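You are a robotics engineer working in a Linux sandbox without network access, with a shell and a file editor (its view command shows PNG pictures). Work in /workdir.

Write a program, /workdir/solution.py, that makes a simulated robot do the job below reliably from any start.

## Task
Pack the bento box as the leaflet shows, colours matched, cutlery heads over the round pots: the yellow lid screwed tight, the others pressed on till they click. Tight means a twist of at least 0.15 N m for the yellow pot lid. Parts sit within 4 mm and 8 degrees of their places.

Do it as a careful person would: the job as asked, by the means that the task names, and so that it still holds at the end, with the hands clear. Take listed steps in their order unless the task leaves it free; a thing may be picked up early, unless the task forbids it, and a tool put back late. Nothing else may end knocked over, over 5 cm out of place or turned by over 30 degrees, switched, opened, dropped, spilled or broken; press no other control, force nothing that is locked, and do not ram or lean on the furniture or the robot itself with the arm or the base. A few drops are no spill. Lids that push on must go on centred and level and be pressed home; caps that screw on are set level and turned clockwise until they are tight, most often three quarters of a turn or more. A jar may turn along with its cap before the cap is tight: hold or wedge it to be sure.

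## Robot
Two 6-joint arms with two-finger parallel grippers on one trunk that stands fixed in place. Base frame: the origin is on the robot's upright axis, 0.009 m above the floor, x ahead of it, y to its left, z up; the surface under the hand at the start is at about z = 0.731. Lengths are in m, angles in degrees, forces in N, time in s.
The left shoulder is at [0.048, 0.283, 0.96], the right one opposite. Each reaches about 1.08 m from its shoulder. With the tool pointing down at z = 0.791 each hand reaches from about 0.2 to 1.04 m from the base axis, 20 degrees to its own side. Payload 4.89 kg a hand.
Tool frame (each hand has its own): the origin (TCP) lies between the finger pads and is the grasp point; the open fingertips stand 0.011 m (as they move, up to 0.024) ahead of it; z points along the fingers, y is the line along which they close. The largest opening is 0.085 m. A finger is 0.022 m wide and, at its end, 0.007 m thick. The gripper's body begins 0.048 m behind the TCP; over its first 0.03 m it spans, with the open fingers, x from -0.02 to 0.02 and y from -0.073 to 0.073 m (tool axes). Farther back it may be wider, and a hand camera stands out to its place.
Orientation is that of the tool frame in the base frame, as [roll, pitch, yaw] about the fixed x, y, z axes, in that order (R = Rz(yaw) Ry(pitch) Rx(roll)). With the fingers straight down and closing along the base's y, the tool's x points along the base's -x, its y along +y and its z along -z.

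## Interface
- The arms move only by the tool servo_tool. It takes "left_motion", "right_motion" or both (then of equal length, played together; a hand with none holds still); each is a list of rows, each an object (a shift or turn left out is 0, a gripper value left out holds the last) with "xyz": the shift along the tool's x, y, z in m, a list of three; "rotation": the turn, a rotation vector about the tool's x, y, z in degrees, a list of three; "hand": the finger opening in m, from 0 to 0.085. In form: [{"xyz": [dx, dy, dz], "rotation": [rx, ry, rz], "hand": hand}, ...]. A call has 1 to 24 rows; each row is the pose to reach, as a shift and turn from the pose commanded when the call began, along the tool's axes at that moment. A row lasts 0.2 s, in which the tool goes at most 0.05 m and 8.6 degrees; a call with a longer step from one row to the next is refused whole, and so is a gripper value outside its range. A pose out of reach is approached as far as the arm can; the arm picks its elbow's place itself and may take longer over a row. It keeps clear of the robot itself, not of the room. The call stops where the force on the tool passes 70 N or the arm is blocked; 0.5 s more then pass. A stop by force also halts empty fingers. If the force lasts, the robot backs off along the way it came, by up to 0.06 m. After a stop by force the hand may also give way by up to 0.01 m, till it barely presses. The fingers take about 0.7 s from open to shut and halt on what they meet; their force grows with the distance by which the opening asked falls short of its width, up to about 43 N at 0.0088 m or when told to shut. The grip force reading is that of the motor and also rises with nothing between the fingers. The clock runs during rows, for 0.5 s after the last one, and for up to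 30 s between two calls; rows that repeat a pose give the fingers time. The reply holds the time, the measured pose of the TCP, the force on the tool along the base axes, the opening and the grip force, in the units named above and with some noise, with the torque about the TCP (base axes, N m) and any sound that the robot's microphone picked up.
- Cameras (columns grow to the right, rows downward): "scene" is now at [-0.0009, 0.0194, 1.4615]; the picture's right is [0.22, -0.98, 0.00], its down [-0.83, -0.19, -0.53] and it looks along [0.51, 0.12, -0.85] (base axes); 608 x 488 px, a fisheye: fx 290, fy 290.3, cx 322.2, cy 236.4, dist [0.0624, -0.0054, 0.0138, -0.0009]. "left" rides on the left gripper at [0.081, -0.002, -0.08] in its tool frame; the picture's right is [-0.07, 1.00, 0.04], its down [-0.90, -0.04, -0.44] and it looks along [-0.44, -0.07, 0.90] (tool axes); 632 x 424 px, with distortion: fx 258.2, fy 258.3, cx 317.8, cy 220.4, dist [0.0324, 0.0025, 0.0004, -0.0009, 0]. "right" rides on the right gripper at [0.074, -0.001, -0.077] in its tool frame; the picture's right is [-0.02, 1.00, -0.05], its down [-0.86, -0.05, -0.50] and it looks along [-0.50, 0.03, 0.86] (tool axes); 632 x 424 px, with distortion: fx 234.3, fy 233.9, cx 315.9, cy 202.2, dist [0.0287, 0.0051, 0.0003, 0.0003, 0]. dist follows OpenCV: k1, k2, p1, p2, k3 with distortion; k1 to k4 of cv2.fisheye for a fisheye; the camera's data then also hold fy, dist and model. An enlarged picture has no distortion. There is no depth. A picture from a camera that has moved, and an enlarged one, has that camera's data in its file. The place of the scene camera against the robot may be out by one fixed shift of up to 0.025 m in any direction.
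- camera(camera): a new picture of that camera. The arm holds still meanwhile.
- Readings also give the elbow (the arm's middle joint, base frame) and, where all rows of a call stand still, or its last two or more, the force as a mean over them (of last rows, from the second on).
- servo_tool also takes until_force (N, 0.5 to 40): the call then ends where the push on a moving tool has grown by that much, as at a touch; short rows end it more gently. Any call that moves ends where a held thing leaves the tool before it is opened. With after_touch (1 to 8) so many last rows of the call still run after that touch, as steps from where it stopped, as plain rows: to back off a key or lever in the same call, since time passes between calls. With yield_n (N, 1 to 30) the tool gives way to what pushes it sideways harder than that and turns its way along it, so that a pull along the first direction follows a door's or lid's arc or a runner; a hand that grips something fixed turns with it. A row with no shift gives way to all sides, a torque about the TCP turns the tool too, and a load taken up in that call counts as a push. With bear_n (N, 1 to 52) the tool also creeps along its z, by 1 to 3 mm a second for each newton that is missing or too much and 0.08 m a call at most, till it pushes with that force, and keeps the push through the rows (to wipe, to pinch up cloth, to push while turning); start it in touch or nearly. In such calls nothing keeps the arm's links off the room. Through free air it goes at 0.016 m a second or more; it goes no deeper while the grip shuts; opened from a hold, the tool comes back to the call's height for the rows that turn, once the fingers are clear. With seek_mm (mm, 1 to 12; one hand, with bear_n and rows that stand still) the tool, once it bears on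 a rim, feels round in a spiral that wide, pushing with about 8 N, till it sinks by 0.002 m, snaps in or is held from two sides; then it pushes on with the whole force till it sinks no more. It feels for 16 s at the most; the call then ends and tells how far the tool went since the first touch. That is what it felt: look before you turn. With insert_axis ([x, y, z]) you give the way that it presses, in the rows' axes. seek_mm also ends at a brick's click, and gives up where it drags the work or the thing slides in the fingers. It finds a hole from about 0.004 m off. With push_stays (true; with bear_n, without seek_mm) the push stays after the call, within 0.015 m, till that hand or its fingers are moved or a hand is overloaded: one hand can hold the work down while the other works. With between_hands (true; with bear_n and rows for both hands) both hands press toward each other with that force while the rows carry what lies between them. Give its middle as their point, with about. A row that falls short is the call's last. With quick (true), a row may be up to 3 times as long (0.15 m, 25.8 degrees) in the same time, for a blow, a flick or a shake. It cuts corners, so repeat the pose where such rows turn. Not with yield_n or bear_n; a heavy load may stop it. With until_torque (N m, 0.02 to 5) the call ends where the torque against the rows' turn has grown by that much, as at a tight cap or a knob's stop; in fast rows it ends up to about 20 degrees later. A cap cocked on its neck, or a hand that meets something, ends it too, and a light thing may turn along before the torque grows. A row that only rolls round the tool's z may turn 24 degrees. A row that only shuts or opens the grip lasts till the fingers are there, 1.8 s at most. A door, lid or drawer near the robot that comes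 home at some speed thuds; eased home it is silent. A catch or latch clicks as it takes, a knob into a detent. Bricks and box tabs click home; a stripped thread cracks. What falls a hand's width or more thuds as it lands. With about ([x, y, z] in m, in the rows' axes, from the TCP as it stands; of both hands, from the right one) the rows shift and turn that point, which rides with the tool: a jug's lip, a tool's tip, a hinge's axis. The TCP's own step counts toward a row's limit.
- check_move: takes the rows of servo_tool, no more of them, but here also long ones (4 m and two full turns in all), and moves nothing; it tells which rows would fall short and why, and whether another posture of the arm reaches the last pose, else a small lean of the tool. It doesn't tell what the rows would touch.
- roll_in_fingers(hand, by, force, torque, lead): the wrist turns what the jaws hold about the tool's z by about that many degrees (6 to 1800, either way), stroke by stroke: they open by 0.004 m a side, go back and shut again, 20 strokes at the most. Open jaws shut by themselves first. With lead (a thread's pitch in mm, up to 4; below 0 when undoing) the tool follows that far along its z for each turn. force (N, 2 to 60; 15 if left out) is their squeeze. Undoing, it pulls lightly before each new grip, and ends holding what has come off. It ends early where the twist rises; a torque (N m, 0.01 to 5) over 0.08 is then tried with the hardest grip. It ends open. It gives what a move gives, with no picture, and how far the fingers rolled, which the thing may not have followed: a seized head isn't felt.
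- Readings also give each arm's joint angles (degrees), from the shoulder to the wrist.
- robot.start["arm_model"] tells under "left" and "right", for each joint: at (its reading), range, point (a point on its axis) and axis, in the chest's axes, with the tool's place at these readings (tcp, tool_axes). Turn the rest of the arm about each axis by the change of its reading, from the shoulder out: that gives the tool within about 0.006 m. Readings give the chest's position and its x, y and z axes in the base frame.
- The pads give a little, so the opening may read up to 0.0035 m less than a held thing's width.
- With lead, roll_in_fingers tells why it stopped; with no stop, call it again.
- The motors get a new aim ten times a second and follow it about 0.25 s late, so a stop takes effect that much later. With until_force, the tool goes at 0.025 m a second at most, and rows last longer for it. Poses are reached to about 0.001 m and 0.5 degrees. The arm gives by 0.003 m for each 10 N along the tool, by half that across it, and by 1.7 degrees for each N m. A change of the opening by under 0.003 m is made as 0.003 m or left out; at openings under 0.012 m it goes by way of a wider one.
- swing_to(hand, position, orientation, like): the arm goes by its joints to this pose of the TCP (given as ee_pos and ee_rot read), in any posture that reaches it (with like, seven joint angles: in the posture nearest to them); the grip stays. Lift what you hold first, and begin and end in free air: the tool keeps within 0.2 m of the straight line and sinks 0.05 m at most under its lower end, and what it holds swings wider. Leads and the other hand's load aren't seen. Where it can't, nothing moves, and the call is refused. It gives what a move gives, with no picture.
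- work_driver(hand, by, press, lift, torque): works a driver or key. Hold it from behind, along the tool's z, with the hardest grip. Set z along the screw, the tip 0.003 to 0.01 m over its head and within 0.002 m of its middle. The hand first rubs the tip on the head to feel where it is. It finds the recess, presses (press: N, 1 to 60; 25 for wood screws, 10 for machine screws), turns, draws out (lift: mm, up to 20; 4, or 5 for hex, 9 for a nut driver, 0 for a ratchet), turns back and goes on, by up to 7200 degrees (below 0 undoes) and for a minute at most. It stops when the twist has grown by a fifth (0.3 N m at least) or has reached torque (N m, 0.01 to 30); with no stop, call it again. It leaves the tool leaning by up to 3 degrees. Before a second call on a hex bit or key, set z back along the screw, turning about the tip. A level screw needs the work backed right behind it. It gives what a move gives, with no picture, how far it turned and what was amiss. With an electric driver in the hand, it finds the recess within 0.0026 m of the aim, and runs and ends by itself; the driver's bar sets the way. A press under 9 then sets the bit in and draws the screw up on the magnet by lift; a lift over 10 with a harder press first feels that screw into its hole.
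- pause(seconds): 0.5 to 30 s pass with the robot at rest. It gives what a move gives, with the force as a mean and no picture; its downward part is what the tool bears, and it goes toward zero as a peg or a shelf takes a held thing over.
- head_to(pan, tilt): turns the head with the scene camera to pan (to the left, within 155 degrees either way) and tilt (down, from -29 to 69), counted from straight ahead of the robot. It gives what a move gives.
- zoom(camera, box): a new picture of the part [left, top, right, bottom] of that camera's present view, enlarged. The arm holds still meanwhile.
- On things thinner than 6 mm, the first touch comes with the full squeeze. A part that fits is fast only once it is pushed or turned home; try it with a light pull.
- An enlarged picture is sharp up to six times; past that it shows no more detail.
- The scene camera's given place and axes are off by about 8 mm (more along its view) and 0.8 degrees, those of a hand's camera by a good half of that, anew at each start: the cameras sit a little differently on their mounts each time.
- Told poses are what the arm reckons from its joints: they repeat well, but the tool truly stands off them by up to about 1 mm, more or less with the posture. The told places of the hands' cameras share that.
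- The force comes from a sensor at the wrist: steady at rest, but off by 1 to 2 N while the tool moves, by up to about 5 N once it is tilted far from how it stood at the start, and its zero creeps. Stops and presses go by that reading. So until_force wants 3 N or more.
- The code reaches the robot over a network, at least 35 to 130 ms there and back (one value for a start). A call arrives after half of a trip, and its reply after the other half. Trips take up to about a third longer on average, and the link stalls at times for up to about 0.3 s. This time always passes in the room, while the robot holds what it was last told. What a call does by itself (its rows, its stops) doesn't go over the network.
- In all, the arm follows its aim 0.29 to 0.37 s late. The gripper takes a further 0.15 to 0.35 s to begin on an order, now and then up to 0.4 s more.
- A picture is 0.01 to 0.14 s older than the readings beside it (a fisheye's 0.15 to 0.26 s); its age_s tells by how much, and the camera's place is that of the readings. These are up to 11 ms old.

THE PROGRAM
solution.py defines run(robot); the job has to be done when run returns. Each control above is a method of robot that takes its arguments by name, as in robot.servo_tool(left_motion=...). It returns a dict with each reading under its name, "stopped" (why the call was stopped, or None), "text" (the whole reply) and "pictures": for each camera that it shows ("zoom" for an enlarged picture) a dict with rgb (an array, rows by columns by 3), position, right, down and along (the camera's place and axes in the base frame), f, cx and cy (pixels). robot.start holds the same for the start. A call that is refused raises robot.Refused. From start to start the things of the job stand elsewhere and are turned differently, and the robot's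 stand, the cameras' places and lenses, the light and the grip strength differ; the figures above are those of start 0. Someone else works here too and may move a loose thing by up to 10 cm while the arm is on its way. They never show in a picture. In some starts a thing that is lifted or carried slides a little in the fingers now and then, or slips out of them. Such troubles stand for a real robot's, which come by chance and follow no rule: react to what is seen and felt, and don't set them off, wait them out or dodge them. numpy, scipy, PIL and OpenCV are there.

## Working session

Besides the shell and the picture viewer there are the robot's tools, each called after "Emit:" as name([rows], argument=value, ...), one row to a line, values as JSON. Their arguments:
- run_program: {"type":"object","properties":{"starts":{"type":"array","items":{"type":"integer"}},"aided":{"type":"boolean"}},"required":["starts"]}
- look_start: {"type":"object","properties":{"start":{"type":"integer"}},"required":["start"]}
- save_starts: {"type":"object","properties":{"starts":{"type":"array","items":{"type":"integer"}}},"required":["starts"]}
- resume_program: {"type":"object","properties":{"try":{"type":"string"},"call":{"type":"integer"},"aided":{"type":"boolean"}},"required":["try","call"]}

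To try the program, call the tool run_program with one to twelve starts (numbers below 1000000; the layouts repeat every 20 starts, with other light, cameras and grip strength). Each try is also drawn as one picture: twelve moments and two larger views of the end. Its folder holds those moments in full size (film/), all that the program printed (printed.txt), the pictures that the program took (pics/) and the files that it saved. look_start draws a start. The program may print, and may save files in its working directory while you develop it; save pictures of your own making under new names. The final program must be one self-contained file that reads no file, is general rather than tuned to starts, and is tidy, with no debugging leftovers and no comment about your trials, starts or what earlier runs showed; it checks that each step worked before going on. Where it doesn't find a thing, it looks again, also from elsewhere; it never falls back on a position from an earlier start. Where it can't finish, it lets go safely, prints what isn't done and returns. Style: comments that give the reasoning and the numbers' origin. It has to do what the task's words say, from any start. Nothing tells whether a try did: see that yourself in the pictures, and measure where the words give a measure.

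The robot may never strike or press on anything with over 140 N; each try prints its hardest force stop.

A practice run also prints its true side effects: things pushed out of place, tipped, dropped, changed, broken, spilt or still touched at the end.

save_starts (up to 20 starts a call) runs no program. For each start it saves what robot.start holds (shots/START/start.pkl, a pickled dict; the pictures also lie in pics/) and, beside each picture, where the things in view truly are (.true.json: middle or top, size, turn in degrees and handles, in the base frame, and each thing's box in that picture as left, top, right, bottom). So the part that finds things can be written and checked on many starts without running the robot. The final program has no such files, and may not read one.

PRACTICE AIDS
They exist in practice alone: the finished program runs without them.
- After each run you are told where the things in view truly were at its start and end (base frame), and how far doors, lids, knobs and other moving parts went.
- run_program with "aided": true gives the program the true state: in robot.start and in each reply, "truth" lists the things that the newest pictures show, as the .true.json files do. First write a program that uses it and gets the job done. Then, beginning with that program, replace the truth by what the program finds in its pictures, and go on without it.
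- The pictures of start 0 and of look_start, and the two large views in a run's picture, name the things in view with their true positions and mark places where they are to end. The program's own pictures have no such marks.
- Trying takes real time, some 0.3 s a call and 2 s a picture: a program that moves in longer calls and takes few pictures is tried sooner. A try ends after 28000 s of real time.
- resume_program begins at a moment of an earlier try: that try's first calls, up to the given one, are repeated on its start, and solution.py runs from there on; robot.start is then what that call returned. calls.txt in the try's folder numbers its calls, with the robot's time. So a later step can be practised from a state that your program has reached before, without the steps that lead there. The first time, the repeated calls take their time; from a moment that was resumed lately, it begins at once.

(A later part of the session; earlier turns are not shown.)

```bash
cd /workdir; cat src/b_vision.py
```

```text
# ---------------------------------------------------------------------------------- pictures

def tip_reach(opening):
    """How far the fingertips stand ahead of the TCP: they swing on links 57.5 mm long, from
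    11 mm when open to 24 mm when shut."""
    return np.sqrt(0.0575 ** 2 - (opening / 2 - 0.0055) ** 2) - 0.033


def gripper_blocks(opening):
    """The gripper as blocks (x, y and z ranges in the tool frame): pads, their backs, the
    knuckles 38 mm above the tips, the links, the palm and the camera."""
    inner, tip = opening / 2, tip_reach(opening)
    finger = [((-0.011, 0.011), (inner, inner + 0.007), (tip - 0.038, tip)),
              ((-0.008, 0.008), (inner, inner + 0.014), (tip - 0.038, tip - 0.006)),
              ((-0.015, 0.015), (inner, inner + 0.036), (tip - 0.06, tip - 0.038)),
              ((-0.02, 0.02), (min(inner, 0.01), 0.073), (-0.08, tip - 0.06))]
    mirrored = [(x, (-y[1], -y[0]), z) for x, y, z in finger]
    return finger + mirrored + [((-0.02, 0.02), (-0.04, 0.04), (-0.08, -0.048)),
                                ((-0.06, 0.105), (-0.04, 0.04), (-0.12, -0.072))]


def sample(image, pixels):
    flat = np.ascontiguousarray(pixels, np.float32).reshape(-1, pixels.shape[-2], 2)
    parts = [cv2.remap(image, flat[k:k + 30000], None, cv2.INTER_LINEAR)
             for k in range(0, len(flat), 30000)]      # remap takes under 2 ** 15 rows
    return np.concatenate(parts).reshape(pixels.shape[:-1] + image.shape[2:])


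class Picture:
    """An enlarged, and so undistorted, picture.  camera.error corrects the told camera pose."""

    def __init__(self, data, camera):
        self.rgb = data['rgb'].astype(np.float32) / 255
        self.smooth = cv2.GaussianBlur(self.rgb, (0, 0), 1.0)
        self.f, self.centre = data['f'], np.array([data['cx'], data['cy']])
        self.told, self.camera = told_pose(data), camera
        self.clear = np.zeros(self.rgb.shape[:2], np.uint8)
        self.clear[3:-3, 3:-3] = 1

    @property
    def pose(self):
        return self.told @ self.camera.error

    def pixels(self, points):
        """Where points given in the camera's frame are seen."""
        return self.f * points[..., :2] / np.maximum(points[..., 2:], 0.004) + self.centre

    def project(self, points):
        return self.pixels(apply(inverse(self.pose), points))

    def shows(self, pixels):
        return sample(self.clear, pixels) > 0

    def hide(self, points):
        """Leave out of all fits what lies behind the hull of these points."""
        hull = cv2.convexHull(np.clip(self.project(points), -20000, 20000).astype(np.int32))
        cv2.fillConvexPoly(self.clear, hull, 0)

    def coloured(self, pixels, colour):
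        rgb = sample(self.smooth, pixels)
        hsv = cv2.cvtColor(rgb.reshape(-1, 1, 3), cv2.COLOR_RGB2HSV).reshape(rgb.shape)
        return has_colour(hsv, colour)


def told_pose(data):
    pose = pose_of(data['position'])
    pose[:3, :3] = Rotation.from_matrix(
        np.c_[data['right'], data['down'], data['along']]).as_matrix()
    return pose


def cue_values(rgb, cues):
    """Each edge sample's own cue; the samples run along the first axis."""
    values = np.zeros(rgb.shape[:-1], np.float32)
    for index, cue in enumerate(CUES.values()):
        if (cues == index).any():
            values[cues == index] = cue(*np.moveaxis(rgb[cues == index], -1, 0))
    return values


# ------------------------------------------------------------------------------- edge fitting

def find_edges(picture, pixels, normals, cues, reach):
    """Along each normal, the offset in pixels of the edge where the cue falls, or NaN."""
    steps = np.arange(-np.ceil(reach) - 3, np.ceil(reach) + 3.1, 0.5)
    line = pixels[:, None] + steps[:, None] * normals[:, None]
    aside = (normals[:, ::-1] * (1.2, -1.2))[:, None]
    profile = sum(sample(picture.rgb, line + k * aside) for k in (-1, 0, 1)) / 3
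    profile = gaussian_filter1d(profile, 1.0, axis=1)
    value, clear = cue_values(profile, cues), picture.shows(line)
    fall = ((value[:, :-6] - value[:, 6:]) * (clear[:, :-6] & clear[:, 6:]))[:, 3:-3]
    best = (np.sqrt(np.maximum(fall, 0)) * (1 - 0.4 * abs(steps[6:-6]) / reach)).argmax(1)
    rows = np.arange(len(pixels))
    # The cue is not linear in the colours, so the edge's exact place is the middle of the
    # colour change itself.
    change = np.diff(profile[rows[:, None], best[:, None] + np.arange(1, 12)], axis=1)
    weight = np.maximum((change * change.sum(1, keepdims=True)).sum(2), 0) ** 2 + 1e-20
    offset = steps[best + 6] + (weight * np.arange(-2.25, 2.5, 0.5)).sum(1) / weight.sum(1)
    return np.where(fall[rows, best] > 0.05, offset, np.nan)


class Matches:
    """A shape's contour points paired with the edges found near them in one picture."""

    def __init__(self, shape, picture, to_camera, reach):
        points, across, contour = shape.outline(inverse(to_camera)[:3, 3])
        pixels = picture.pixels(apply(to_camera, points))
        seen = contour & picture.shows(pixels)
        self.picture, self.expected = picture, int(seen.sum())
        self.index = np.flatnonzero(seen)
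        points, pixels = points[seen], pixels[seen]
        along = picture.pixels(apply(to_camera, points + shape.along[seen])) - pixels
        outward = picture.pixels(apply(to_camera, points + across[seen])) - pixels
        normals = unit(along[:, ::-1] * (1, -1))
        per_mm = (normals * outward).sum(1)
        normals, per_mm = normals * np.sign(per_mm)[:, None], abs(per_mm)
        offset = np.zeros(0)
        if self.expected:
            offset = find_edges(picture, pixels, normals, shape.cue[seen],
                                max(2.0, reach * np.median(per_mm)))
        found = np.isfinite(offset)
        self.index, self.points = self.index[found], points[found]
        self.normals, self.per_mm = normals[found], per_mm[found]
        self.edges = pixels[found] + offset[found, None] * self.normals

    def misses(self, to_camera):
        """Distances to the edges in mm (a pixel counts as 0.6 mm at the most)."""
        pixels = self.picture.pixels(apply(to_camera, self.points))
        return ((pixels - self.edges) * self.normals).sum(1) / np.maximum(self.per_mm, 1.7)


def fit_edges(shape, pictures, to_camera, spread, reach):
    """Fit the numbers x in to_camera(x, picture), each known beforehand to within its spread.

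    The search narrows from reach (mm) down to 1 mm.  Returns x and the support: the share of the
    contour in view that then lies on an edge.
    """
    # The last unknown is a swelling of the whole outline, as blur and bloom cause it.
    spread = np.append(spread, 0.15)
    x = np.zeros(len(spread))

    def misses(x):
        *numbers, swelling = x * spread
        return swelling + np.concatenate([m.misses(to_camera(np.array(numbers), m.picture))
                                          for m in matches])

    for width in [reach] + [w for w in (8.0, 5.0, 3.0, 1.8) if w < reach] + [1.0, 1.0]:
        matches = [Matches(shape, p, to_camera((x * spread)[:-1], p), width) for p in pictures]
        for _ in range(5):
            miss = misses(x)
            if len(miss) < 8:
                return (x * spread)[:-1], 0.0
            slope = np.array([misses(x + 1e-3 * e) - miss for e in np.eye(len(x))]).T / 1e-3
            weight = 1 / (1 + (miss / (0.35 * width)) ** 2) ** 2
            # Neighbouring edge points err alike: a picture counts as 40 points good to 0.15 mm.
            weight *= min(1, 40 * len(pictures) / len(miss)) / (0.15 * width) ** 2
            x -= np.linalg.solve((slope.T * weight) @ slope + np.eye(len(x)),
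                                 (slope.T * weight) @ miss + x)
    return (x * spread)[:-1], (abs(misses(x)) < 0.45).sum() / sum(m.expected for m in matches)


def sized(pose, scale):
    """The map from a shape's nominal millimetres to metres."""
    return pose @ np.diag([scale * MM] * 3 + [1])


def fit_pose(shape, scale, pictures, pose, shift, turn, reach=5.0, pivot=None):
    """Refine a pose that is known to within shift (mm) and turn (degrees) in a pivot's axes."""
    pivot = pose if pivot is None else pivot
    from_pivot = inverse(pivot) @ pose
    views = {picture: inverse(picture.pose) @ pivot for picture in pictures}
    model = sized(from_pivot, scale)
    x, support = fit_edges(shape, pictures, lambda x, p: views[p] @ twist(x[:3], x[3:]) @ model,
                           np.r_[np.multiply(shift, MM), np.radians(turn)], reach)
    return pivot @ twist(x[:3], x[3:]) @ from_pivot, support


def fit_standing(shape, scale, pictures, pose, reach=5.0, rise=0.3):
    """Refine the pose of a thing that stands level at a known height."""
    return fit_pose(shape, scale, pictures, pose, (8, 8, rise),
                    (0, 0, 8 if shape.symmetry else 0), reach)


def colour_match(shape, scale, picture, pose):
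    """The share of the shape's worst patch that shows its colour."""
    shares = []
    for colour, points in shape.patches:
        pixels = picture.project(apply(sized(pose, scale), points))
        seen = picture.shows(pixels)
        shares.append((picture.coloured(pixels, colour) & seen).sum()
                      / max(seen.sum(), 0.5 * len(points)))
    return min(shares)


def contour_match(shape, scale, picture, poses, gap, samples):
    """For each pose, how clearly the cue falls from gap mm inside the contour to gap outside."""
    every = np.linspace(0, len(shape.points) - 1, samples).astype(int)
    to_camera = inverse(picture.pose) @ sized(poses, scale)
    points, across, contour = shape.outline(inverse(to_camera)[:, :3, 3], every)
    values, seen = [], contour
    for shift in (-min(gap, 0.6 * shape.half[1]), gap):
        pixels = picture.pixels((points + shift * across) @ to_camera[:, :3, :3].transpose(0, 2, 1)
                                + to_camera[:, None, :3, 3])
        seen = seen & picture.shows(pixels)
        values.append(cue_values(sample(picture.smooth, pixels).swapaxes(0, 1), shape.cue[every]).T)
    fall = np.clip((values[0] - values[1]) / 0.25, 0, 1) * seen
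    return fall.sum(1) / np.maximum(seen.sum(1), 0.7 * contour.sum(1) + 1)


def coloured_poses(shape, scale, picture, region, z, step):
    """Those of a grid of standing poses at which most of each patch shows its colour."""
    pad = int(np.linalg.norm(shape.half) * scale / step) + 1
    grid = np.meshgrid(*(np.arange(low - pad * step * MM, high + pad * step * MM, step * MM)
                         for low, high in region), indexing='ij')
    places = np.dstack([*grid, np.full(grid[0].shape, z)])
    maps = []
    for colour, points in shape.patches:
        pixels = picture.project(places + points[0, 2] * scale * MM * UP)
        seen = picture.shows(pixels)
        maps.append(np.array([picture.coloured(pixels, colour) & seen, seen], np.uint8))
    places = places[pad:-pad, pad:-pad]
    rows, columns = places.shape[:2]
    turns = max(1, round(np.radians(shape.symmetry) * shape.half[0] / (1.3 * step)))
    poses = []
    for turn in (pose_of(yaw=k * shape.symmetry / turns) for k in range(turns)):
        chosen = np.ones((rows, columns), bool)
        for (_, points), marks in zip(shape.patches, maps):
            cells = np.rint(apply(turn, points)[:, :2] * scale / step).astype(int) + pad
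            hits, views = sum(marks[:, i:i + rows, j:j + columns] for i, j in cells)
            chosen &= (hits > 0.7 * views) & (views > 0.45 * len(cells))
        poses.append(np.tile(turn, (chosen.sum(), 1, 1)))
        poses[-1][:, :3, 3] = places[chosen]
    return np.concatenate(poses)


def search(shape, scale, picture, region, z, step=4.0, rise=0.3, count=4):
    """Where a shape stands at height z within region (x and y ranges), as (quality, pose), best
    first.  A grid of poses is thinned by colour, then by contour, and the best are fitted."""
    poses = coloured_poses(shape, scale, picture, region, z, step)
    if not len(poses):
        return []
    for samples in (18, 70):
        scores = np.concatenate([
            contour_match(shape, scale, picture, poses[k:k + 2000], 0.7 * step, samples)
            for k in range(0, len(poses), 2000)])
        best = np.argsort(-scores)[:2000]
        poses, scores = poses[best], scores[best]
    found = []
    while len(found) < count and scores.max() > 0.15:
        guess = poses[scores.argmax()]
        near = np.linalg.norm(poses[:, :2, 3] - guess[:2, 3], axis=1) < 4 * step * MM
        if shape.symmetry == 360:
            near &= poses[:, :2, 0] @ guess[:2, 0] > 0
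        scores[near] = 0
        pose, support = fit_standing(shape, scale, [picture], guess, 1.3 * step, rise)
        found.append((support * colour_match(shape, scale, picture, pose), pose))
    return sorted(found, key=lambda entry: -entry[0])
```

```bash
cd /workdir; cat src/c_hands.py src/d_scene.py
```

```text
# --------------------------------------------------------------------------- cameras and hands

DOWNWARD = np.diag([-1.0, 1.0, -1.0, 1.0])     # the tool at yaw 0: its camera on the robot's side
WRIST_RANGE = 168.0     # the last joint turns 175 degrees either way
CREEP = 2 * MM          # per row: at 10 mm/s a touch stops the arm before the force builds up
LANDING = np.array([0.8 * MM] * 3 + [0.45] * 3)    # it moves in steps of 1 mm and 0.5 degrees
TOUCH = 4.0             # N; the reading is off by up to 2 N while the tool moves


def tool_pose(position, yaw):
    return pose_of(position, yaw) @ DOWNWARD


class Camera:
    def __init__(self, robot, name):
        self.robot, self.name = robot, name
        self.lens = robot.start['pictures'][name]
        self.error = np.eye(4)

    def enlarge(self, told, points):
        """A picture of the part of the view that holds the points; with None, of all of it."""
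        lens = self.lens
        size = np.array(lens['rgb'].shape[1::-1])
        low, high = np.zeros(2), size
        if points is not None:
            rays = apply(inverse(told @ self.error), points)
            rays = np.clip(rays / np.maximum(rays[:, 2:], 0.01), (-2, -2, 1), (2, 2, 1))
            matrix = np.array([[lens['f'], 0, lens['cx']],
                               [0, lens.get('fy', lens['f']), lens['cy']], [0, 0, 1]], float)
            model = cv2.fisheye if lens.get('model') == 'fisheye' else cv2
            pixels = model.projectPoints(rays[None], np.zeros(3), np.zeros(3), matrix,
                                         np.array(lens.get('dist', [0] * 4), float))[0]
            low = np.clip(pixels.reshape(-1, 2).min(0), 0, size - 60)
            high = np.clip(pixels.reshape(-1, 2).max(0), low + 60, size)
        reply = self.robot.zoom(camera=self.name, box=[int(v) for v in (*low, *high)])
        return Picture(reply['pictures']['zoom'], self)


class Hand:
    """One arm.  pose is the measured pose of its tool, aim the commanded one."""

    def __init__(self, robot, side):
        self.robot, self.side, self.sign = robot, side, 1 if side == 'left' else -1
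        self.camera = Camera(robot, side)
        self.shoulder = np.array(robot.start['arm_model'][side]['point'][0][:2])
        self.clicks, self.holding, self.aim = 0, None, np.eye(4)
        self.read(robot.start)
        self.aim = self.pose
        self.mount = inverse(self.pose) @ told_pose(self.camera.lens)

    def read(self, reply):
        self.pose = pose_of(reply[f'{self.side}_ee_pos'])
        self.pose[:3, :3] = Rotation.from_euler('xyz', reply[f'{self.side}_ee_rot'],
                                                degrees=True).as_matrix()
        self.force = np.array(reply[f'{self.side}_wrist_force'])
        self.torque = np.array(reply[f'{self.side}_wrist_torque'])
        self.opening = reply[f'{self.side}_gripper_width']
        self.stopped = reply['stopped']
        self.clicks += bool(re.search('heard:.*(click|snap)', reply['text']))
        # The arm lands anywhere within LANDING of its aim.  Chasing that would double the error,
        # so only a larger miss is taken in full as a change of the aim.
        miss = np.r_[apply(inverse(self.aim), self.position), turn_between(self.aim, self.pose)]
        miss *= np.where(abs(miss) > LANDING, 1, 0.2)
        self.aim = self.aim @ twist(miss[:3], np.radians(miss[3:]))

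    @property
    def position(self):
        return self.pose[:3, 3]

    def heading(self, position):
        """The yaw at which the wrist joint is in its middle; the hand hangs 0.134 m inward of
        the arm's plane."""
        x, y = position[:2] - self.shoulder
        return np.degrees(np.arctan2(y, x) + self.sign * np.arcsin(min(1, 0.134 / np.hypot(x, y))))

    def wrist(self, pose):
        return wrap(yaw_of(pose) - self.heading(pose[:3, 3]))

    def reaches(self, position):
        """With the tool down the arm spans 0.25 to 0.92 m from its shoulder's upright axis."""
        return 0.255 < np.linalg.norm(position[:2] - self.shoulder) < 0.88

    def send(self, rows, **options):
        self.read(self.robot.servo_tool(**{f'{self.side}_motion': rows}, **options))

    def follow(self, poses, opening=None, **options):
        """Play poses as rows.  Returns whether the arm got through without a stop."""
        for first in range(0, len(poses), 24):
            rows = [{'xyz': apply(inverse(self.aim), pose[:3, 3]).tolist(),
                     'rotation': turn_between(self.aim, pose).tolist()}
                    for pose in poses[first:first + 24]]
            self.aim = poses[first + len(rows) - 1]
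            if opening is not None:
                rows[0]['hand'] = float(np.clip(opening, 0, 0.085))
            self.send(rows, **options)
            if self.stopped:
                return False
        return True

    def line(self, start, end, step):
        """Poses from start to end, turning the way that the wrist joint allows."""
        yaws = [self.heading(pose[:3, 3]) + self.wrist(pose) for pose in (start, end)]
        leans = [turn_between(tool_pose((0, 0, 0), yaw), pose)
                 for yaw, pose in zip(yaws, (start, end))]
        turn = abs(yaws[1] - yaws[0]) + np.linalg.norm(leans[1] - leans[0])
        shift = end[:3, 3] - start[:3, 3]
        # 7 degrees a row keep the 24 rows of a call under half a turn.
        count = int(np.ceil(max(1, np.linalg.norm(shift) / step, turn / 7)))
        return [tool_pose(start[:3, 3] + t * shift, yaws[0] + t * (yaws[1] - yaws[0]))
                @ twist((0, 0, 0), np.radians(leans[0] + t * (leans[1] - leans[0])))
                for t in np.arange(1, count + 1) / count]

    def move(self, *waypoints, step=0.035, opening=None):
        """Through free air; the last pose is repeated so that the arm is at rest afterwards."""
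        poses = [pose for start, end in zip((self.aim, *waypoints), waypoints)
                 for pose in self.line(start, end, step)]
        while not self.follow(poses + poses[-1:], opening):
            # A thing that both fingertips merely leant on also counts as held, and as lost.
            if self.holding or 'left the tool' not in self.stopped:
                raise Setback(f'the {self.side} hand was stopped on its way')
            poses = poses[np.argmin([np.linalg.norm(pose - self.aim) for pose in poses]):]

    def feel(self, goal, force=TOUCH, step=CREEP):
        """Creep toward the goal.  Returns whether something was met."""
        return not self.follow(self.line(self.aim, goal, step), until_force=force)

    def rise(self, by, step=0.015):
        self.move(raised(self.aim, by), step=step)

    def travel(self, goal, height, opening=None):
        """Up to the height, across, and down to the goal."""
        over = [raised(pose, max(0, height - pose[2, 3])) for pose in (self.aim, goal)]
        self.move(*over, goal, opening=opening)

    def fingers(self, opening):
        self.send([{'hand': float(np.clip(opening, 0, 0.085))}] * 2)

    def bear(self, force, rows=8, **options):
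        self.send([{'xyz': [0, 0, 0]}] * rows, bear_n=force, **options)

    def relax(self):
        """Take the load off the arm, which gives by 0.3 mm a newton along the tool and by half
        that across it."""
        load = self.pose[:3, :3].T @ self.force
        if np.linalg.norm(load) > 3:
            self.send([{'xyz': (load * (0.15, 0.15, 0.3) * MM * t).tolist()} for t in (0.5, 1, 1)])

    def look(self, points=None, margin=0.3 * MM):
        """A picture with the fingers masked; margin allows for the camera's unknown place."""
        picture = self.camera.enlarge(self.pose @ self.mount, points)
        for block in gripper_blocks(self.opening)[:-1]:
            x, y, z = np.add(block, (-margin, margin))
            picture.hide(apply(self.pose, [(i, j, k) for i in x for j in y for k in z]))
        return picture


# ------------------------------------------------------------------------------ the work place

NOMINAL_TABLE = 0.735       # about where the task puts the table; measured before any grasp
WORK_AREA = ((0.22, 0.95), (-0.72, 0.66))
FOUND = 0.5                 # a search's quality from which a part counts as found
LIKELY = 0.4                # ... and from which it is worth a close look
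DOTS = Shape(BOX_HALF, 14.5, BOX_HEIGHT, 360,
             [marking('dot', oval(11, 11, seat), FLOOR + 0.3) for seat in SEATS.values()],
             [patch('teal', (-78, -40, 40, 78), (-43, 0, 43), FLOOR)]
             + [patch(colour, *np.add.outer(SEATS[colour], (-3, 3)), FLOOR)
                for colour in ('green', 'red')])


def around(pose, distance):
    return [(middle - distance, middle + distance) for middle in pose[:2, 3]]


class Workplace:
    """What is known of the table: its height, the scale, the box and the loose parts."""

    def __init__(self, robot):
        self.robot = robot
        self.hands = [Hand(robot, 'left'), Hand(robot, 'right')]
        self.head = Camera(robot, 'scene')
        self.table, self.scale, self.box = NOMINAL_TABLE, 1.0, None
        self.loose = []         # (name, pose) of the parts that lie on the table

    @property
    def mm(self):
        """One nominal millimetre in metres."""
        return self.scale * MM

    @property
    def clear_height(self):
        """TCP height at which the shut fingertips pass 20 mm over the box, the tallest part."""
        return self.table + BOX_HEIGHT * self.mm + 0.045

    def hull(self, shape, pose, margin=0.0):
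        grown = shape.hull + margin * np.sign(shape.hull) * (1, 1, 0)
        return apply(sized(pose, self.scale), grown)

    def park(self, hand):
        """Out of the other arm's way and of the head camera's view."""
        goal = tool_pose((0.45, 0.42 * hand.sign, 1.05), 0)
        if np.linalg.norm(hand.position - goal[:3, 3]) > 0.02:
            hand.travel(goal, self.clear_height + 0.03)

    def make_room_for(self, hand):
        for other in self.hands:
            if other is not hand:
                self.park(other)

    def head_pictures(self):
        """The work area in overlapping enlargements of about a pixel to the millimetre."""
        for hand in self.hands:
            self.park(hand)
        xs, (y_low, y_high) = WORK_AREA
        return [self.head.enlarge(told_pose(self.head.lens),
                                  [(x, middle + y, self.table) for x in xs for y in (-0.3, 0.3)])
                for middle in np.linspace(y_low + 0.3, y_high - 0.3, 3)]

    def teal_spots(self, pictures):
        """Middles of the large teal areas (the box and its lid), those without a handle first."""
        (x_low, x_high), (y_low, y_high) = WORK_AREA
        grid = np.mgrid[x_low:x_high:0.005, y_low:y_high:0.005]
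        places = np.dstack([*grid, np.full(grid[0].shape, self.table + 0.035)])
        teal, white = (sum(p.coloured(p.project(places), colour) for p in pictures) > 0
                       for colour in ('teal', 'white'))
        share = cv2.GaussianBlur(teal - 3.0 * white, (0, 0), 8)
        spots = []
        while len(spots) < 3 and share.max() > 0.3:
            spots.append(places.reshape(-1, 3)[share.argmax()])
            share[np.linalg.norm(places - spots[-1], axis=2) < 0.16] = 0
        return spots

    def spot_dots(self, hand, middle, yaw, height, aside):
        """Look into the empty box from a given side.  Returns the picture and the box's pose and
        scale that explain its dots, or None."""
        over = pose_of((*middle[:2], self.table + height), yaw)
        hand.travel(over @ pose_of((0.01, aside, 0)) @ DOWNWARD, self.clear_height, opening=0.085)
        picture = hand.look(apply(pose_of((*middle[:2], self.table + 0.06), yaw),
                                  [(x, y, 0) for x in (-0.12, 0.13) for y in (-0.13, 0.13)]), 7 * MM)
        found = [(quality, pose, scale) for scale in (0.94, 1.0, 1.06)
                 for quality, pose in search(DOTS, scale, picture, around(over, 0.12), self.table,
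                                             step=6.0, rise=15.0, count=1)]
        quality, pose, scale = max(found, key=lambda entry: entry[0], default=(0, None, None))
        return (picture, pose, scale) if quality > FOUND else None

    def calibrate(self, hand, middle):
        """Find how the hand's camera really sits, with the box's pose and the scale.

        Turning the wrist shows the camera's offset from the tool's axis, shifting it gives the
        scale, and a touch on the box's floor gives the offset along the axis.
        """
        self.make_room_for(hand)
        views = []
        for yaw, height, aside in ((0, 0.24, 0), (0, 0.2, 0.08), (0, 0.2, -0.08),
                                   (-100, 0.19, 0), (0, 0.14, 0), (100, 0.19, 0)):
            view = self.spot_dots(hand, middle, yaw, height, aside)
            if view is None and not views:
                raise Setback('the box is not where it seemed to be')
            if view:
                views.append(view)
                middle = view[1][:3, 3]
        pictures = [view[0] for view in views]
        guess = pose_of((*middle[:2], self.table), yaw_of(views[-1][1]))
        dots = np.array([(*seat, FLOOR) for seat in SEATS.values()])
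        seen = np.array([p.project(apply(sized(pose, scale), dots)) for p, pose, scale in views])
        # The camera's error (5 mm and half a degree), the box's pose, the scale.
        spread = np.array([0.005] * 3 + [0.01] * 3 + [0.03, 0.03, 0.02, 0.1, 0.1])

        def to_camera(x, picture):
            return (inverse(picture.told @ twist(x[:3], x[3:6]))
                    @ sized(guess @ twist(x[6:9], (0, 0, x[9])), 1 + x[10]))

        def misses(x):
            pixels = [p.pixels(apply(to_camera(x, p), dots)) for p in pictures]
            return np.r_[(pixels - seen).ravel(), x / spread]

        rough = least_squares(misses, np.zeros(11), x_scale=spread)
        fine, support = fit_edges(EMPTY_BOX, pictures, lambda x, p: to_camera(rough.x + x, p),
                                  spread, 3.0)
        if len(views) < 5 or abs(rough.fun).max() > 5 or support < 0.6:
            raise Setback('the views of the box do not agree')
        x = rough.x + fine
        box, scale = guess @ twist(x[6:9], (0, 0, x[9])), 1 + x[10]
        rise = self.touch_floor(hand, box, scale)
        along_tool = inverse(hand.mount) @ pose_of((0, 0, -rise)) @ hand.mount
        hand.camera.error = along_tool @ twist(x[:3], x[3:6])
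        self.box, self.scale = raised(box, rise), scale
        self.table = self.box[2, 3]
        return scale

    def touch_floor(self, hand, box, scale):
        """By how much the box's floor is higher than the camera made it."""
        yaw = wrap(yaw_of(box) + 90, 180)
        floor = tool_pose(box[:3, 3] + (FLOOR * scale * MM + tip_reach(0.03)) * UP, yaw)
        hand.travel(raised(floor, 0.018), self.clear_height, opening=0.03)
        met = hand.feel(raised(floor, -0.018), 3.0, 1.5 * MM)
        rise = hand.position[2] - floor[2, 3]
        hand.rise(self.clear_height - hand.position[2])
        if not met:
            raise Setback("the box's floor was not felt")
        return rise

    def set_up(self):
        pictures = self.head_pictures()
        scales = []
        for hand in self.hands:
            spots = [self.box[:3, 3]] * 2 if scales else self.teal_spots(pictures)
            sweep = [np.array((x, y, 0)) for x in (0.5, 0.68) for y in (0, 0.2, -0.2)]
            for middle in spots + spots + sweep:
                try:
                    scales.append(self.calibrate(hand, middle))
                    break
                except Setback as setback:
                    print(f'{setback}; looking again')
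            else:
                raise Setback('the empty box was not found')
        self.scale = np.mean(scales)
        pictures = self.head_pictures()
        self.calibrate_head()
        self.survey(pictures, SHAPES)

    def calibrate_head(self):
        """The head camera's shift follows from where it sees the box."""
        told = told_pose(self.head.lens)
        picture = self.head.enlarge(told, self.hull(BOX, self.box, 60))
        for quality, seen in search(BOX, self.scale, picture, around(self.box, 0.07), self.table,
                                    step=8.0, rise=15.0)[:1]:
            if quality > FOUND:
                self.head.error = inverse(told) @ pose_of(self.box[:3, 3] - seen[:3, 3]) @ told

    def stand_height(self, name):
        """The dividers stand 5.5 mm up, in the slots of their rack."""
        return self.table + (5.5 * self.mm if name == 'divider' else 0)

    def survey(self, pictures, names):
        """Note where the named parts are seen; each place goes to the shape that fits it best."""
        found = sorted(((quality, name, pose) for name in names for picture in pictures
                        for quality, pose in search(SHAPES[name], self.scale, picture, WORK_AREA,
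                                                    self.stand_height(name), rise=8.0)
                        if quality > LIKELY), key=lambda entry: -entry[0])
        self.loose = [entry for entry in self.loose if entry[0] not in names]
        for _, name, pose in found:
            if (sum(other == name for other, _ in self.loose) < (2 if name == 'divider' else 1)
                    and all(apart(pose, place) > 0.022 for _, place in self.loose)):
                self.loose.append((name, raised(pose, self.stand_height(name) - pose[2, 3])))
```

```bash
cd /workdir; cat src/e_job.py
```

```text
# ----------------------------------------------------------------------------------- the job

LID_OF = {'lettuce tub': 'green', 'mince tub': 'brown', 'salsa pot': 'red', 'dressing pot': 'yellow'}
STEPS = [['ice pack'], ['divider', 'divider'], list(LID_OF),
         [f'{colour} lid' for colour in LID_OF.values()],
         ['cutlery rest'], ['spoon', 'fork'], ['box lid']]
RACK = Shape((38, 11), 2, 22, 180, [rim('warm', rounded(38, 11, 2), 22)], [])
KNUCKLE = 0.036     # the knuckles, 38 mm above the fingertips, have to stay over the box's rim


class Part:
    """How a part is taken and where it goes, in nominal millimetres.

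    width, tip: its width between the pads, and the fingertips' height over its underside.
    along: the places along it where it may be taken, the best first.
    on, places: what it goes on, and its places (x, y, z, yaw) in that thing's frame.
    entry: the height over its place at which it meets its guides.
    aside: how far the tool stands off (m, its x and y) so that the part does not hide its place.
    """

    def __init__(self, width, tip, along, on, places, entry, aside=(0, 0)):
        self.width, self.tip, self.along = width, tip, along
        self.on, self.places, self.entry, self.aside = on, places, entry, aside


PARTS = {
    'ice pack': Part(24, 24, (0,), 'box', [(0, 0, FLOOR, 90)], 68),
    'divider': Part(4, 26, (0, -12, 12), 'box', [(x, 0, FLOOR, 0) for x in (-58.7, 58.7)], 68),
    'cutlery rest': Part(54, 2, (0, -15, 15, -30, 30), 'box', [(0, 0, FLOOR + 44, 0)], 24),
    'box lid': Part(16, 19, (0,), 'box', [(0, 0, 64, 0)], 8, (0, 0.045)),
}
for piece, lane in LANES.items():       # taken between the rest's posts
    PARTS[piece] = Part(12, 2.5, (-10, -25, -40), 'cutlery rest', [(0, lane, REST_TOP, 0)], 7,
                        (0.035, 0))
for container, hue in LID_OF.items():
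    # Round things go in with the fingers along the box, where there is the most room.
    oblong = SHAPES[container].symmetry > 0
    PARTS[container] = Part(2 * SHAPES[container].half[1], 26, (0, -8, 8) if oblong else (0,), 'box',
                            [(*SEATS[hue], FLOOR, 0 if oblong else 90)], 6)
    PARTS[f'{hue} lid'] = Part(2 * SHAPES[f'{hue} lid'].half[1], 5 if oblong else 3.5,
                               PARTS[container].along, container, [(0, 0, 30, 0)], 9, (-0.045, 0))


class Packer(Workplace):
    def __init__(self, robot):
        super().__init__(robot)
        self.to_do = [list(step) for step in STEPS]
        self.packed = {}        # name: pose in the box's frame
        self.racks = []

    def in_frame(self, x, y, z, yaw=0.0):
        return pose_of(np.multiply((x, y, z), self.mm), yaw)

    def place_of(self, name):
        """Where the next part of this name belongs, in the box's frame."""
        part = PARTS[name]
        place = self.in_frame(*part.places[self.to_do[0].count(name) - 1])
        if name == 'divider':       # its inner slot is in the ice pack, which has 1.5 mm of play
            inner, reach = self.packed['ice pack'][1, 3], 100 * self.mm * np.sign(place[0, 3])
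            return place @ pose_of((0, inner / 2, 0), -np.degrees(inner / reach))
        return place if part.on == 'box' else self.packed[part.on] @ place

    # ------------------------------------------------------------------------------- taking

    def room(self, tool, opening, pose):
        """The gap between the gripper and all that stands round the part at pose."""
        things = [(SHAPES[name], place) for name, place in self.loose if apart(place, pose) > 0.015]
        things += [(BOX, self.box)] + [(RACK, place) for place in self.racks]
        x, y, z = apply(inverse(tool), np.vstack([self.hull(*thing) for thing in things])).T
        # Heights are known better than places, so a gap overhead counts threefold.
        return min(np.max([xs[0] - x, x - xs[1], ys[0] - y, y - ys[1], 3 * (z - zs[1])], 0).min()
                   for xs, ys, zs in gripper_blocks(opening))

    def best_grasp(self, name, pose):
        """(merit, hand, tool pose, opening) of the grasp with the most room."""
        part, shape = PARTS[name], SHAPES[name]
        width = part.width * self.mm
        over_rim = self.table + BOX_HEIGHT * self.mm - KNUCKLE - pose[2, 3]
        tips = [part.tip * self.mm]
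        if name in LID_OF:
            tips = [max(tips[0], over_rim - FLOOR * self.mm)]
        tips.append(np.clip(over_rim, tips[0], (shape.height - 5) * self.mm))
        hand = max(self.hands, key=lambda h: (h.reaches(pose[:3, 3]), h.sign * pose[1, 3]))
        grasps = []
        for along, tip, turn in product(part.along, tips,
                                        range(0, 360, 180 if shape.symmetry else 15)):
            grip = tool_pose((along * self.mm, 0, tip + tip_reach(width)), turn)
            tools = [pose @ grip]
            if shape.symmetry == 360:
                tools.append(self.box @ self.place_of(name) @ grip)
            # A camera on the robot's side stays clear of the leaflet.
            cost = (MM * (part.along.index(along) + tips.index(tip))
                    + 2 * MM * (yaw_of(tools[0]) / 180) ** 2
                    + sum(abs(hand.wrist(tool)) > WRIST_RANGE for tool in tools))
            for play in (0.012, 0.007) if width > 0.01 else (0.012,):
                merit = min(self.room(tools[0], width + play, pose), 0.005) + 0.3 * play - cost
                grasps.append((merit, hand, tools[0], width + play))
        return max(grasps, key=lambda grasp: grasp[0])

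    def recognise(self, picture, names, pose, distance):
        """The best match among the named parts near a pose, as (name, pose), or None."""
        found = [(quality, name, place) for name in sorted(set(names))
                 for quality, place in search(SHAPES[name], self.scale, picture,
                                              around(pose, distance), self.stand_height(name))]
        quality, name, place = max(found, key=lambda entry: entry[0], default=(0, None, None))
        return (name, place) if quality > FOUND else None

    def note(self, name, pose, instead_of):
        self.loose = [entry for entry in self.loose
                      if entry[1] is not instead_of and apart(entry[1], pose) > 0.015]
        self.loose.append((name, pose))

    def approach(self):
        """Bring a hand over one of this step's parts, and follow the part until it is seen to lie
        still right under the fingers.  Returns its name, its pose and the grasp."""
        wanted = self.to_do[0]
        if not any(name in wanted for name, _ in self.loose):
            self.survey(self.head_pictures(), [name for step in self.to_do for name in step])
        options = [entry for entry in self.loose if entry[0] in wanted]
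        if not options:
            raise Setback(f'no {wanted[0]} is to be seen')
        name, pose = max(options, key=lambda entry: self.best_grasp(*entry)[0])
        grasp = self.best_grasp(name, pose)
        for near in (False, True, True, True):
            _, hand, tool, opening = grasp
            self.make_room_for(hand)
            height = self.clear_height + (0 if near else 0.04)
            hand.travel(raised(tool, height - tool[2, 3]), height, opening=0.085)
            seen = (self.recognise(hand.look(self.hull(SHAPES[name], pose, 25)), wanted, pose, 0.016)
                    or self.recognise(hand.look(), wanted, pose, 0.13))
            if seen is None:
                self.loose = [entry for entry in self.loose if entry[1] is not pose]
                raise Setback(f'the {name} is not where it was seen')
            self.note(*seen, instead_of=pose)
            still = near and apart(seen[1], pose) < 3 * MM
            name, pose = seen
            grasp = self.best_grasp(name, pose)
            if still and grasp[1] is hand:
                return name, pose, grasp
        raise Setback(f'the {name} does not lie still')

    def take(self):
        """Pick up one of this step's parts.  Returns the hand, the name and the pose in the hand."""
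        name, pose, (_, hand, tool, opening) = self.approach()
        width = PARTS[name].width * self.mm
        hand.move(raised(tool, self.clear_height - tool[2, 3]), opening=opening)
        top = pose[2, 3] + (35 if name == 'box lid' else SHAPES[name].height) * self.mm
        met = hand.feel(raised(tool, top + tip_reach(opening) + 4 * MM - tool[2, 3]), step=5 * MM)
        seen, support = fit_standing(SHAPES[name], self.scale,
                                     [hand.look(self.hull(SHAPES[name], pose, 12))], pose)
        if support < LIKELY or apart(seen, pose) > 2.5 * MM:
            raise Setback(f'the {name} is no longer where it was seen')
        if met or hand.feel(tool, step=3 * MM):
            raise Setback(f'the fingers met something on the way to the {name}')
        hand.fingers(width - (0.004 if name in LID_OF else 0.012))
        if not -4.5 * MM < hand.opening - width < 2 * MM or hand.opening < 0.5 * MM:
            hand.fingers(opening)
            raise Setback(f'the fingers did not close on the {name}')
        if not SHAPES[name].symmetry:
            pose = pose_of(pose[:3, 3], yaw_of(tool))
        if name == 'divider':
            self.racks.append(raised(pose, self.table - pose[2, 3]))
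        self.loose = [entry for entry in self.loose if apart(entry[1], pose) > 0.015]
        held = inverse(tool_pose(hand.position, yaw_of(tool))) @ pose
        hand.holding = name
        held[1, 3] = 0      # the pads centre it
        hand.rise(0.02, step=0.006)
        hand.rise(self.carry_height - (hand.pose @ held)[2, 3])
        return hand, name, held

    # ------------------------------------------------------------------------------ placing

    @property
    def carry_height(self):
        """Height of a carried part's underside: low, in case it should fall."""
        return self.table + BOX_HEIGHT * self.mm + 0.012

    def over(self, goal, held):
        return raised(goal, self.carry_height - (goal @ held)[2, 3])

    def goal_for(self, hand, name, held, like=None):
        """The tool pose that puts the held part in its place; of equal ones, the nearest to the
        yaw 'like', else the one with the camera on the robot's side."""
        turns = (0,) if SHAPES[name].symmetry == 360 else (0, 180)
        goals = [self.box @ self.place_of(name) @ pose_of(yaw=turn) @ inverse(held) for turn in turns]
        return min(goals, key=lambda goal: (abs(hand.wrist(goal)) > WRIST_RANGE,
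                                            abs(wrap(yaw_of(goal) - (like or 0)))))

    def find_box(self, hand, tool, aside=0.0, cover=None):
        """Measure the box with the tool at this height and turn.  The camera sees little behind
        itself, so it goes over the near wall.  cover: what the hand holds, in the tool's frame."""
        back = abs((inverse(self.box) @ tool)[:2, 0]) @ BOX_HALF * self.mm - hand.mount[0, 3]
        station = pose_of((*(self.box - tool)[:2, 3], 0)) @ tool @ pose_of((back - 0.005, aside, 0))
        hand.travel(station, station[2, 3])
        picture = hand.look(self.hull(BOX, self.box, 15))
        if cover is not None:
            picture.hide(apply(hand.pose, cover))
        pose, support = fit_pose(BOX, self.scale, [picture], self.box, (2, 2, 0.3), (0, 0, 2))
        if support < 0.6:
            found = search(BOX, self.scale, picture, around(self.box, 0.12), self.table, step=6.0)
            support, pose = found[0] if found else (0, None)
        if support < 0.5:
            raise Setback('the box is not where it was')
        self.box = pose_of((*pose[:2, 3], self.table),
                           yaw_of(self.box) + wrap(yaw_of(pose) - yaw_of(self.box), 180))

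    def sight_held(self, hand, name, held):
        """The part's pose in the hand.  It can slide and swivel between the pads, but hardly move
        across them."""
        shape = SHAPES[name]
        picture = hand.look(self.hull(shape, hand.pose @ held, 12))
        unmoved, slid = (fit_pose(shape, self.scale, [picture], hand.pose @ held, (slide, 0.4, slide),
                                  (0.1, slide / 2, 0.2 if shape.symmetry else 0), pivot=hand.pose)
                         for slide in (0.2, 5))
        pose, support = slid if slid[1] > unmoved[1] + 0.04 else unmoved
        if support < FOUND:
            raise Setback(f'the {name} is not seen in the fingers')
        return inverse(hand.pose) @ pose

    def sight(self, hand, name, held):
        """From over the rim, measure the held part, the box and what the part goes on."""
        part = PARTS[name]
        self.find_box(hand, self.over(self.goal_for(hand, name, held), held), part.aside[1],
                      self.hull(SHAPES[name], held, 4))
        if part.on != 'box':
            hover = self.over(self.goal_for(hand, name, held, yaw_of(hand.pose)), held)
            hand.move(hover @ pose_of((*part.aside, 0)))
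            base, pose = SHAPES[part.on].without_foot(), self.box @ self.packed[part.on]
            picture = hand.look(self.hull(base, pose, 12))
            picture.hide(self.hull(SHAPES[name], hand.pose @ held, 4))
            pose, support = fit_pose(base, self.scale, [picture], pose, (1, 1, 0.3),
                                     (0, 0, 1 if base.symmetry else 0), 3.0)
            if support > LIKELY:
                self.packed[part.on] = inverse(self.box) @ pose
        return self.sight_held(hand, name, held)

    def set_in(self, hand, name, held):
        """Lower the part into its place, until it stands.  Returns how high it stayed."""
        part = PARTS[name]
        slack = 6.0 * MM if name.endswith('lid') else 2.0 * MM
        for attempt in range(3):
            held = self.sight(hand, name, held)
            goal = self.goal_for(hand, name, held, yaw_of(hand.pose))
            if name == 'yellow lid':
                spin = WRIST_RANGE - 3 - hand.wrist(goal)
                goal = goal @ held @ pose_of(yaw=spin) @ inverse(held)
            hover = self.over(goal, held)
            hand.move(hover, step=0.02)
            if not hand.feel(raised(goal, part.entry * self.mm + 3 * MM), step=4 * MM):
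                hand.feel(raised(goal, -3 * MM), step=1.5 * MM)
            if hand.position[2] - goal[2, 3] > slack:
                hand.bear(8, seek_mm=2.5)
            short = hand.position[2] - goal[2, 3]
            if short < slack:
                return held, goal
            hand.move(hover, step=0.008)
        raise Setback(f'the {name} does not go in')

    def let_go(self, hand, name):
        width = PARTS[name].width * self.mm
        hand.relax()
        hand.holding = None
        hand.fingers(max(width + 0.003, 0.014))
        hand.rise(0.015, step=0.004)
        hand.rise(max(0.02, self.clear_height - hand.position[2]))

    def press_home(self, hand, name):
        """Press on the lid's middle with the shut fingers until it clicks."""
        pose = self.box @ self.place_of(name)
        top = 35 if name == 'box lid' else SHAPES[name].height
        goal = tool_pose(pose[:3, 3] + (top * self.mm + tip_reach(0.014)) * UP, yaw_of(hand.pose))
        hand.move(raised(goal, hand.position[2] - goal[2, 3]), opening=0.0 if name == 'box lid' else 0.014)
        hand.fingers(0.0 if name == 'box lid' else 0.014)
        hand.feel(raised(goal, 0.012), step=5 * MM)
        hand.feel(raised(goal, -0.004), step=1.5 * MM)
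        clicks = hand.clicks
        for force in (15, 30, 50):
            hand.bear(force)
            if hand.clicks > clicks:
                break
        hand.rise(max(0.03, self.clear_height - hand.position[2]))

    def screw_on(self, hand, held):
        hand.bear(10)
        for _ in range(12):
            left = hand.wrist(hand.pose) + WRIST_RANGE
            if left < 5:
                break
            hand.send([{'rotation': [0, 0, t * min(left, 30) / 6]} for t in range(1, 7)],
                      bear_n=25, until_torque=0.25)
            if hand.stopped:
                break

    def inspect(self, hand, name):
        """Check in a picture that the part is in its place, and note its exact pose."""
        shape, place = SHAPES[name].without_foot(), self.place_of(name)
        above = tool_pose((*hand.position[:2], self.clear_height + 0.03),
                          wrap(yaw_of(self.box @ place), 180))
        hand.move(above, opening=0.085)
        if name != 'box lid':
            self.find_box(hand, above)
        above[:2, 3] = (self.box @ place)[:2, 3]
        hand.move(above @ pose_of((shape.half[0] * self.mm - hand.mount[0, 3] - 0.005, 0, 0)))
        picture = hand.look(self.hull(shape, self.box @ place, 12))
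        pose, support = fit_pose(shape, self.scale, [picture], self.box @ place, (2, 2, 2),
                                 (2, 2, 2 if shape.symmetry else 0), 3.0)
        pose, support = fit_pose(shape, self.scale, [picture], self.box @ place, (2, 2, 0),
                                 (0, 0, 2 if shape.symmetry else 0), 3.0)
        self.packed[name] = inverse(self.box) @ pose

    def pack_one(self):
        hand, name, held = self.take()
        held, goal = self.set_in(hand, name, held)
        if name == 'yellow lid':
            self.screw_on(hand, held)
        self.let_go(hand, name)
        if name.endswith('lid') and name != 'yellow lid':
            self.press_home(hand, name)
        self.inspect(hand, name)
        self.to_do[0].remove(name)
        self.to_do = [step for step in self.to_do if step]

    def pack(self):
        setbacks = 0
        while self.to_do:
            try:
                self.pack_one()
            except Setback as setback:
                print(setback)
                setbacks += 1
                if 'was seen' not in str(setback) or setbacks > 3:
                    raise
```

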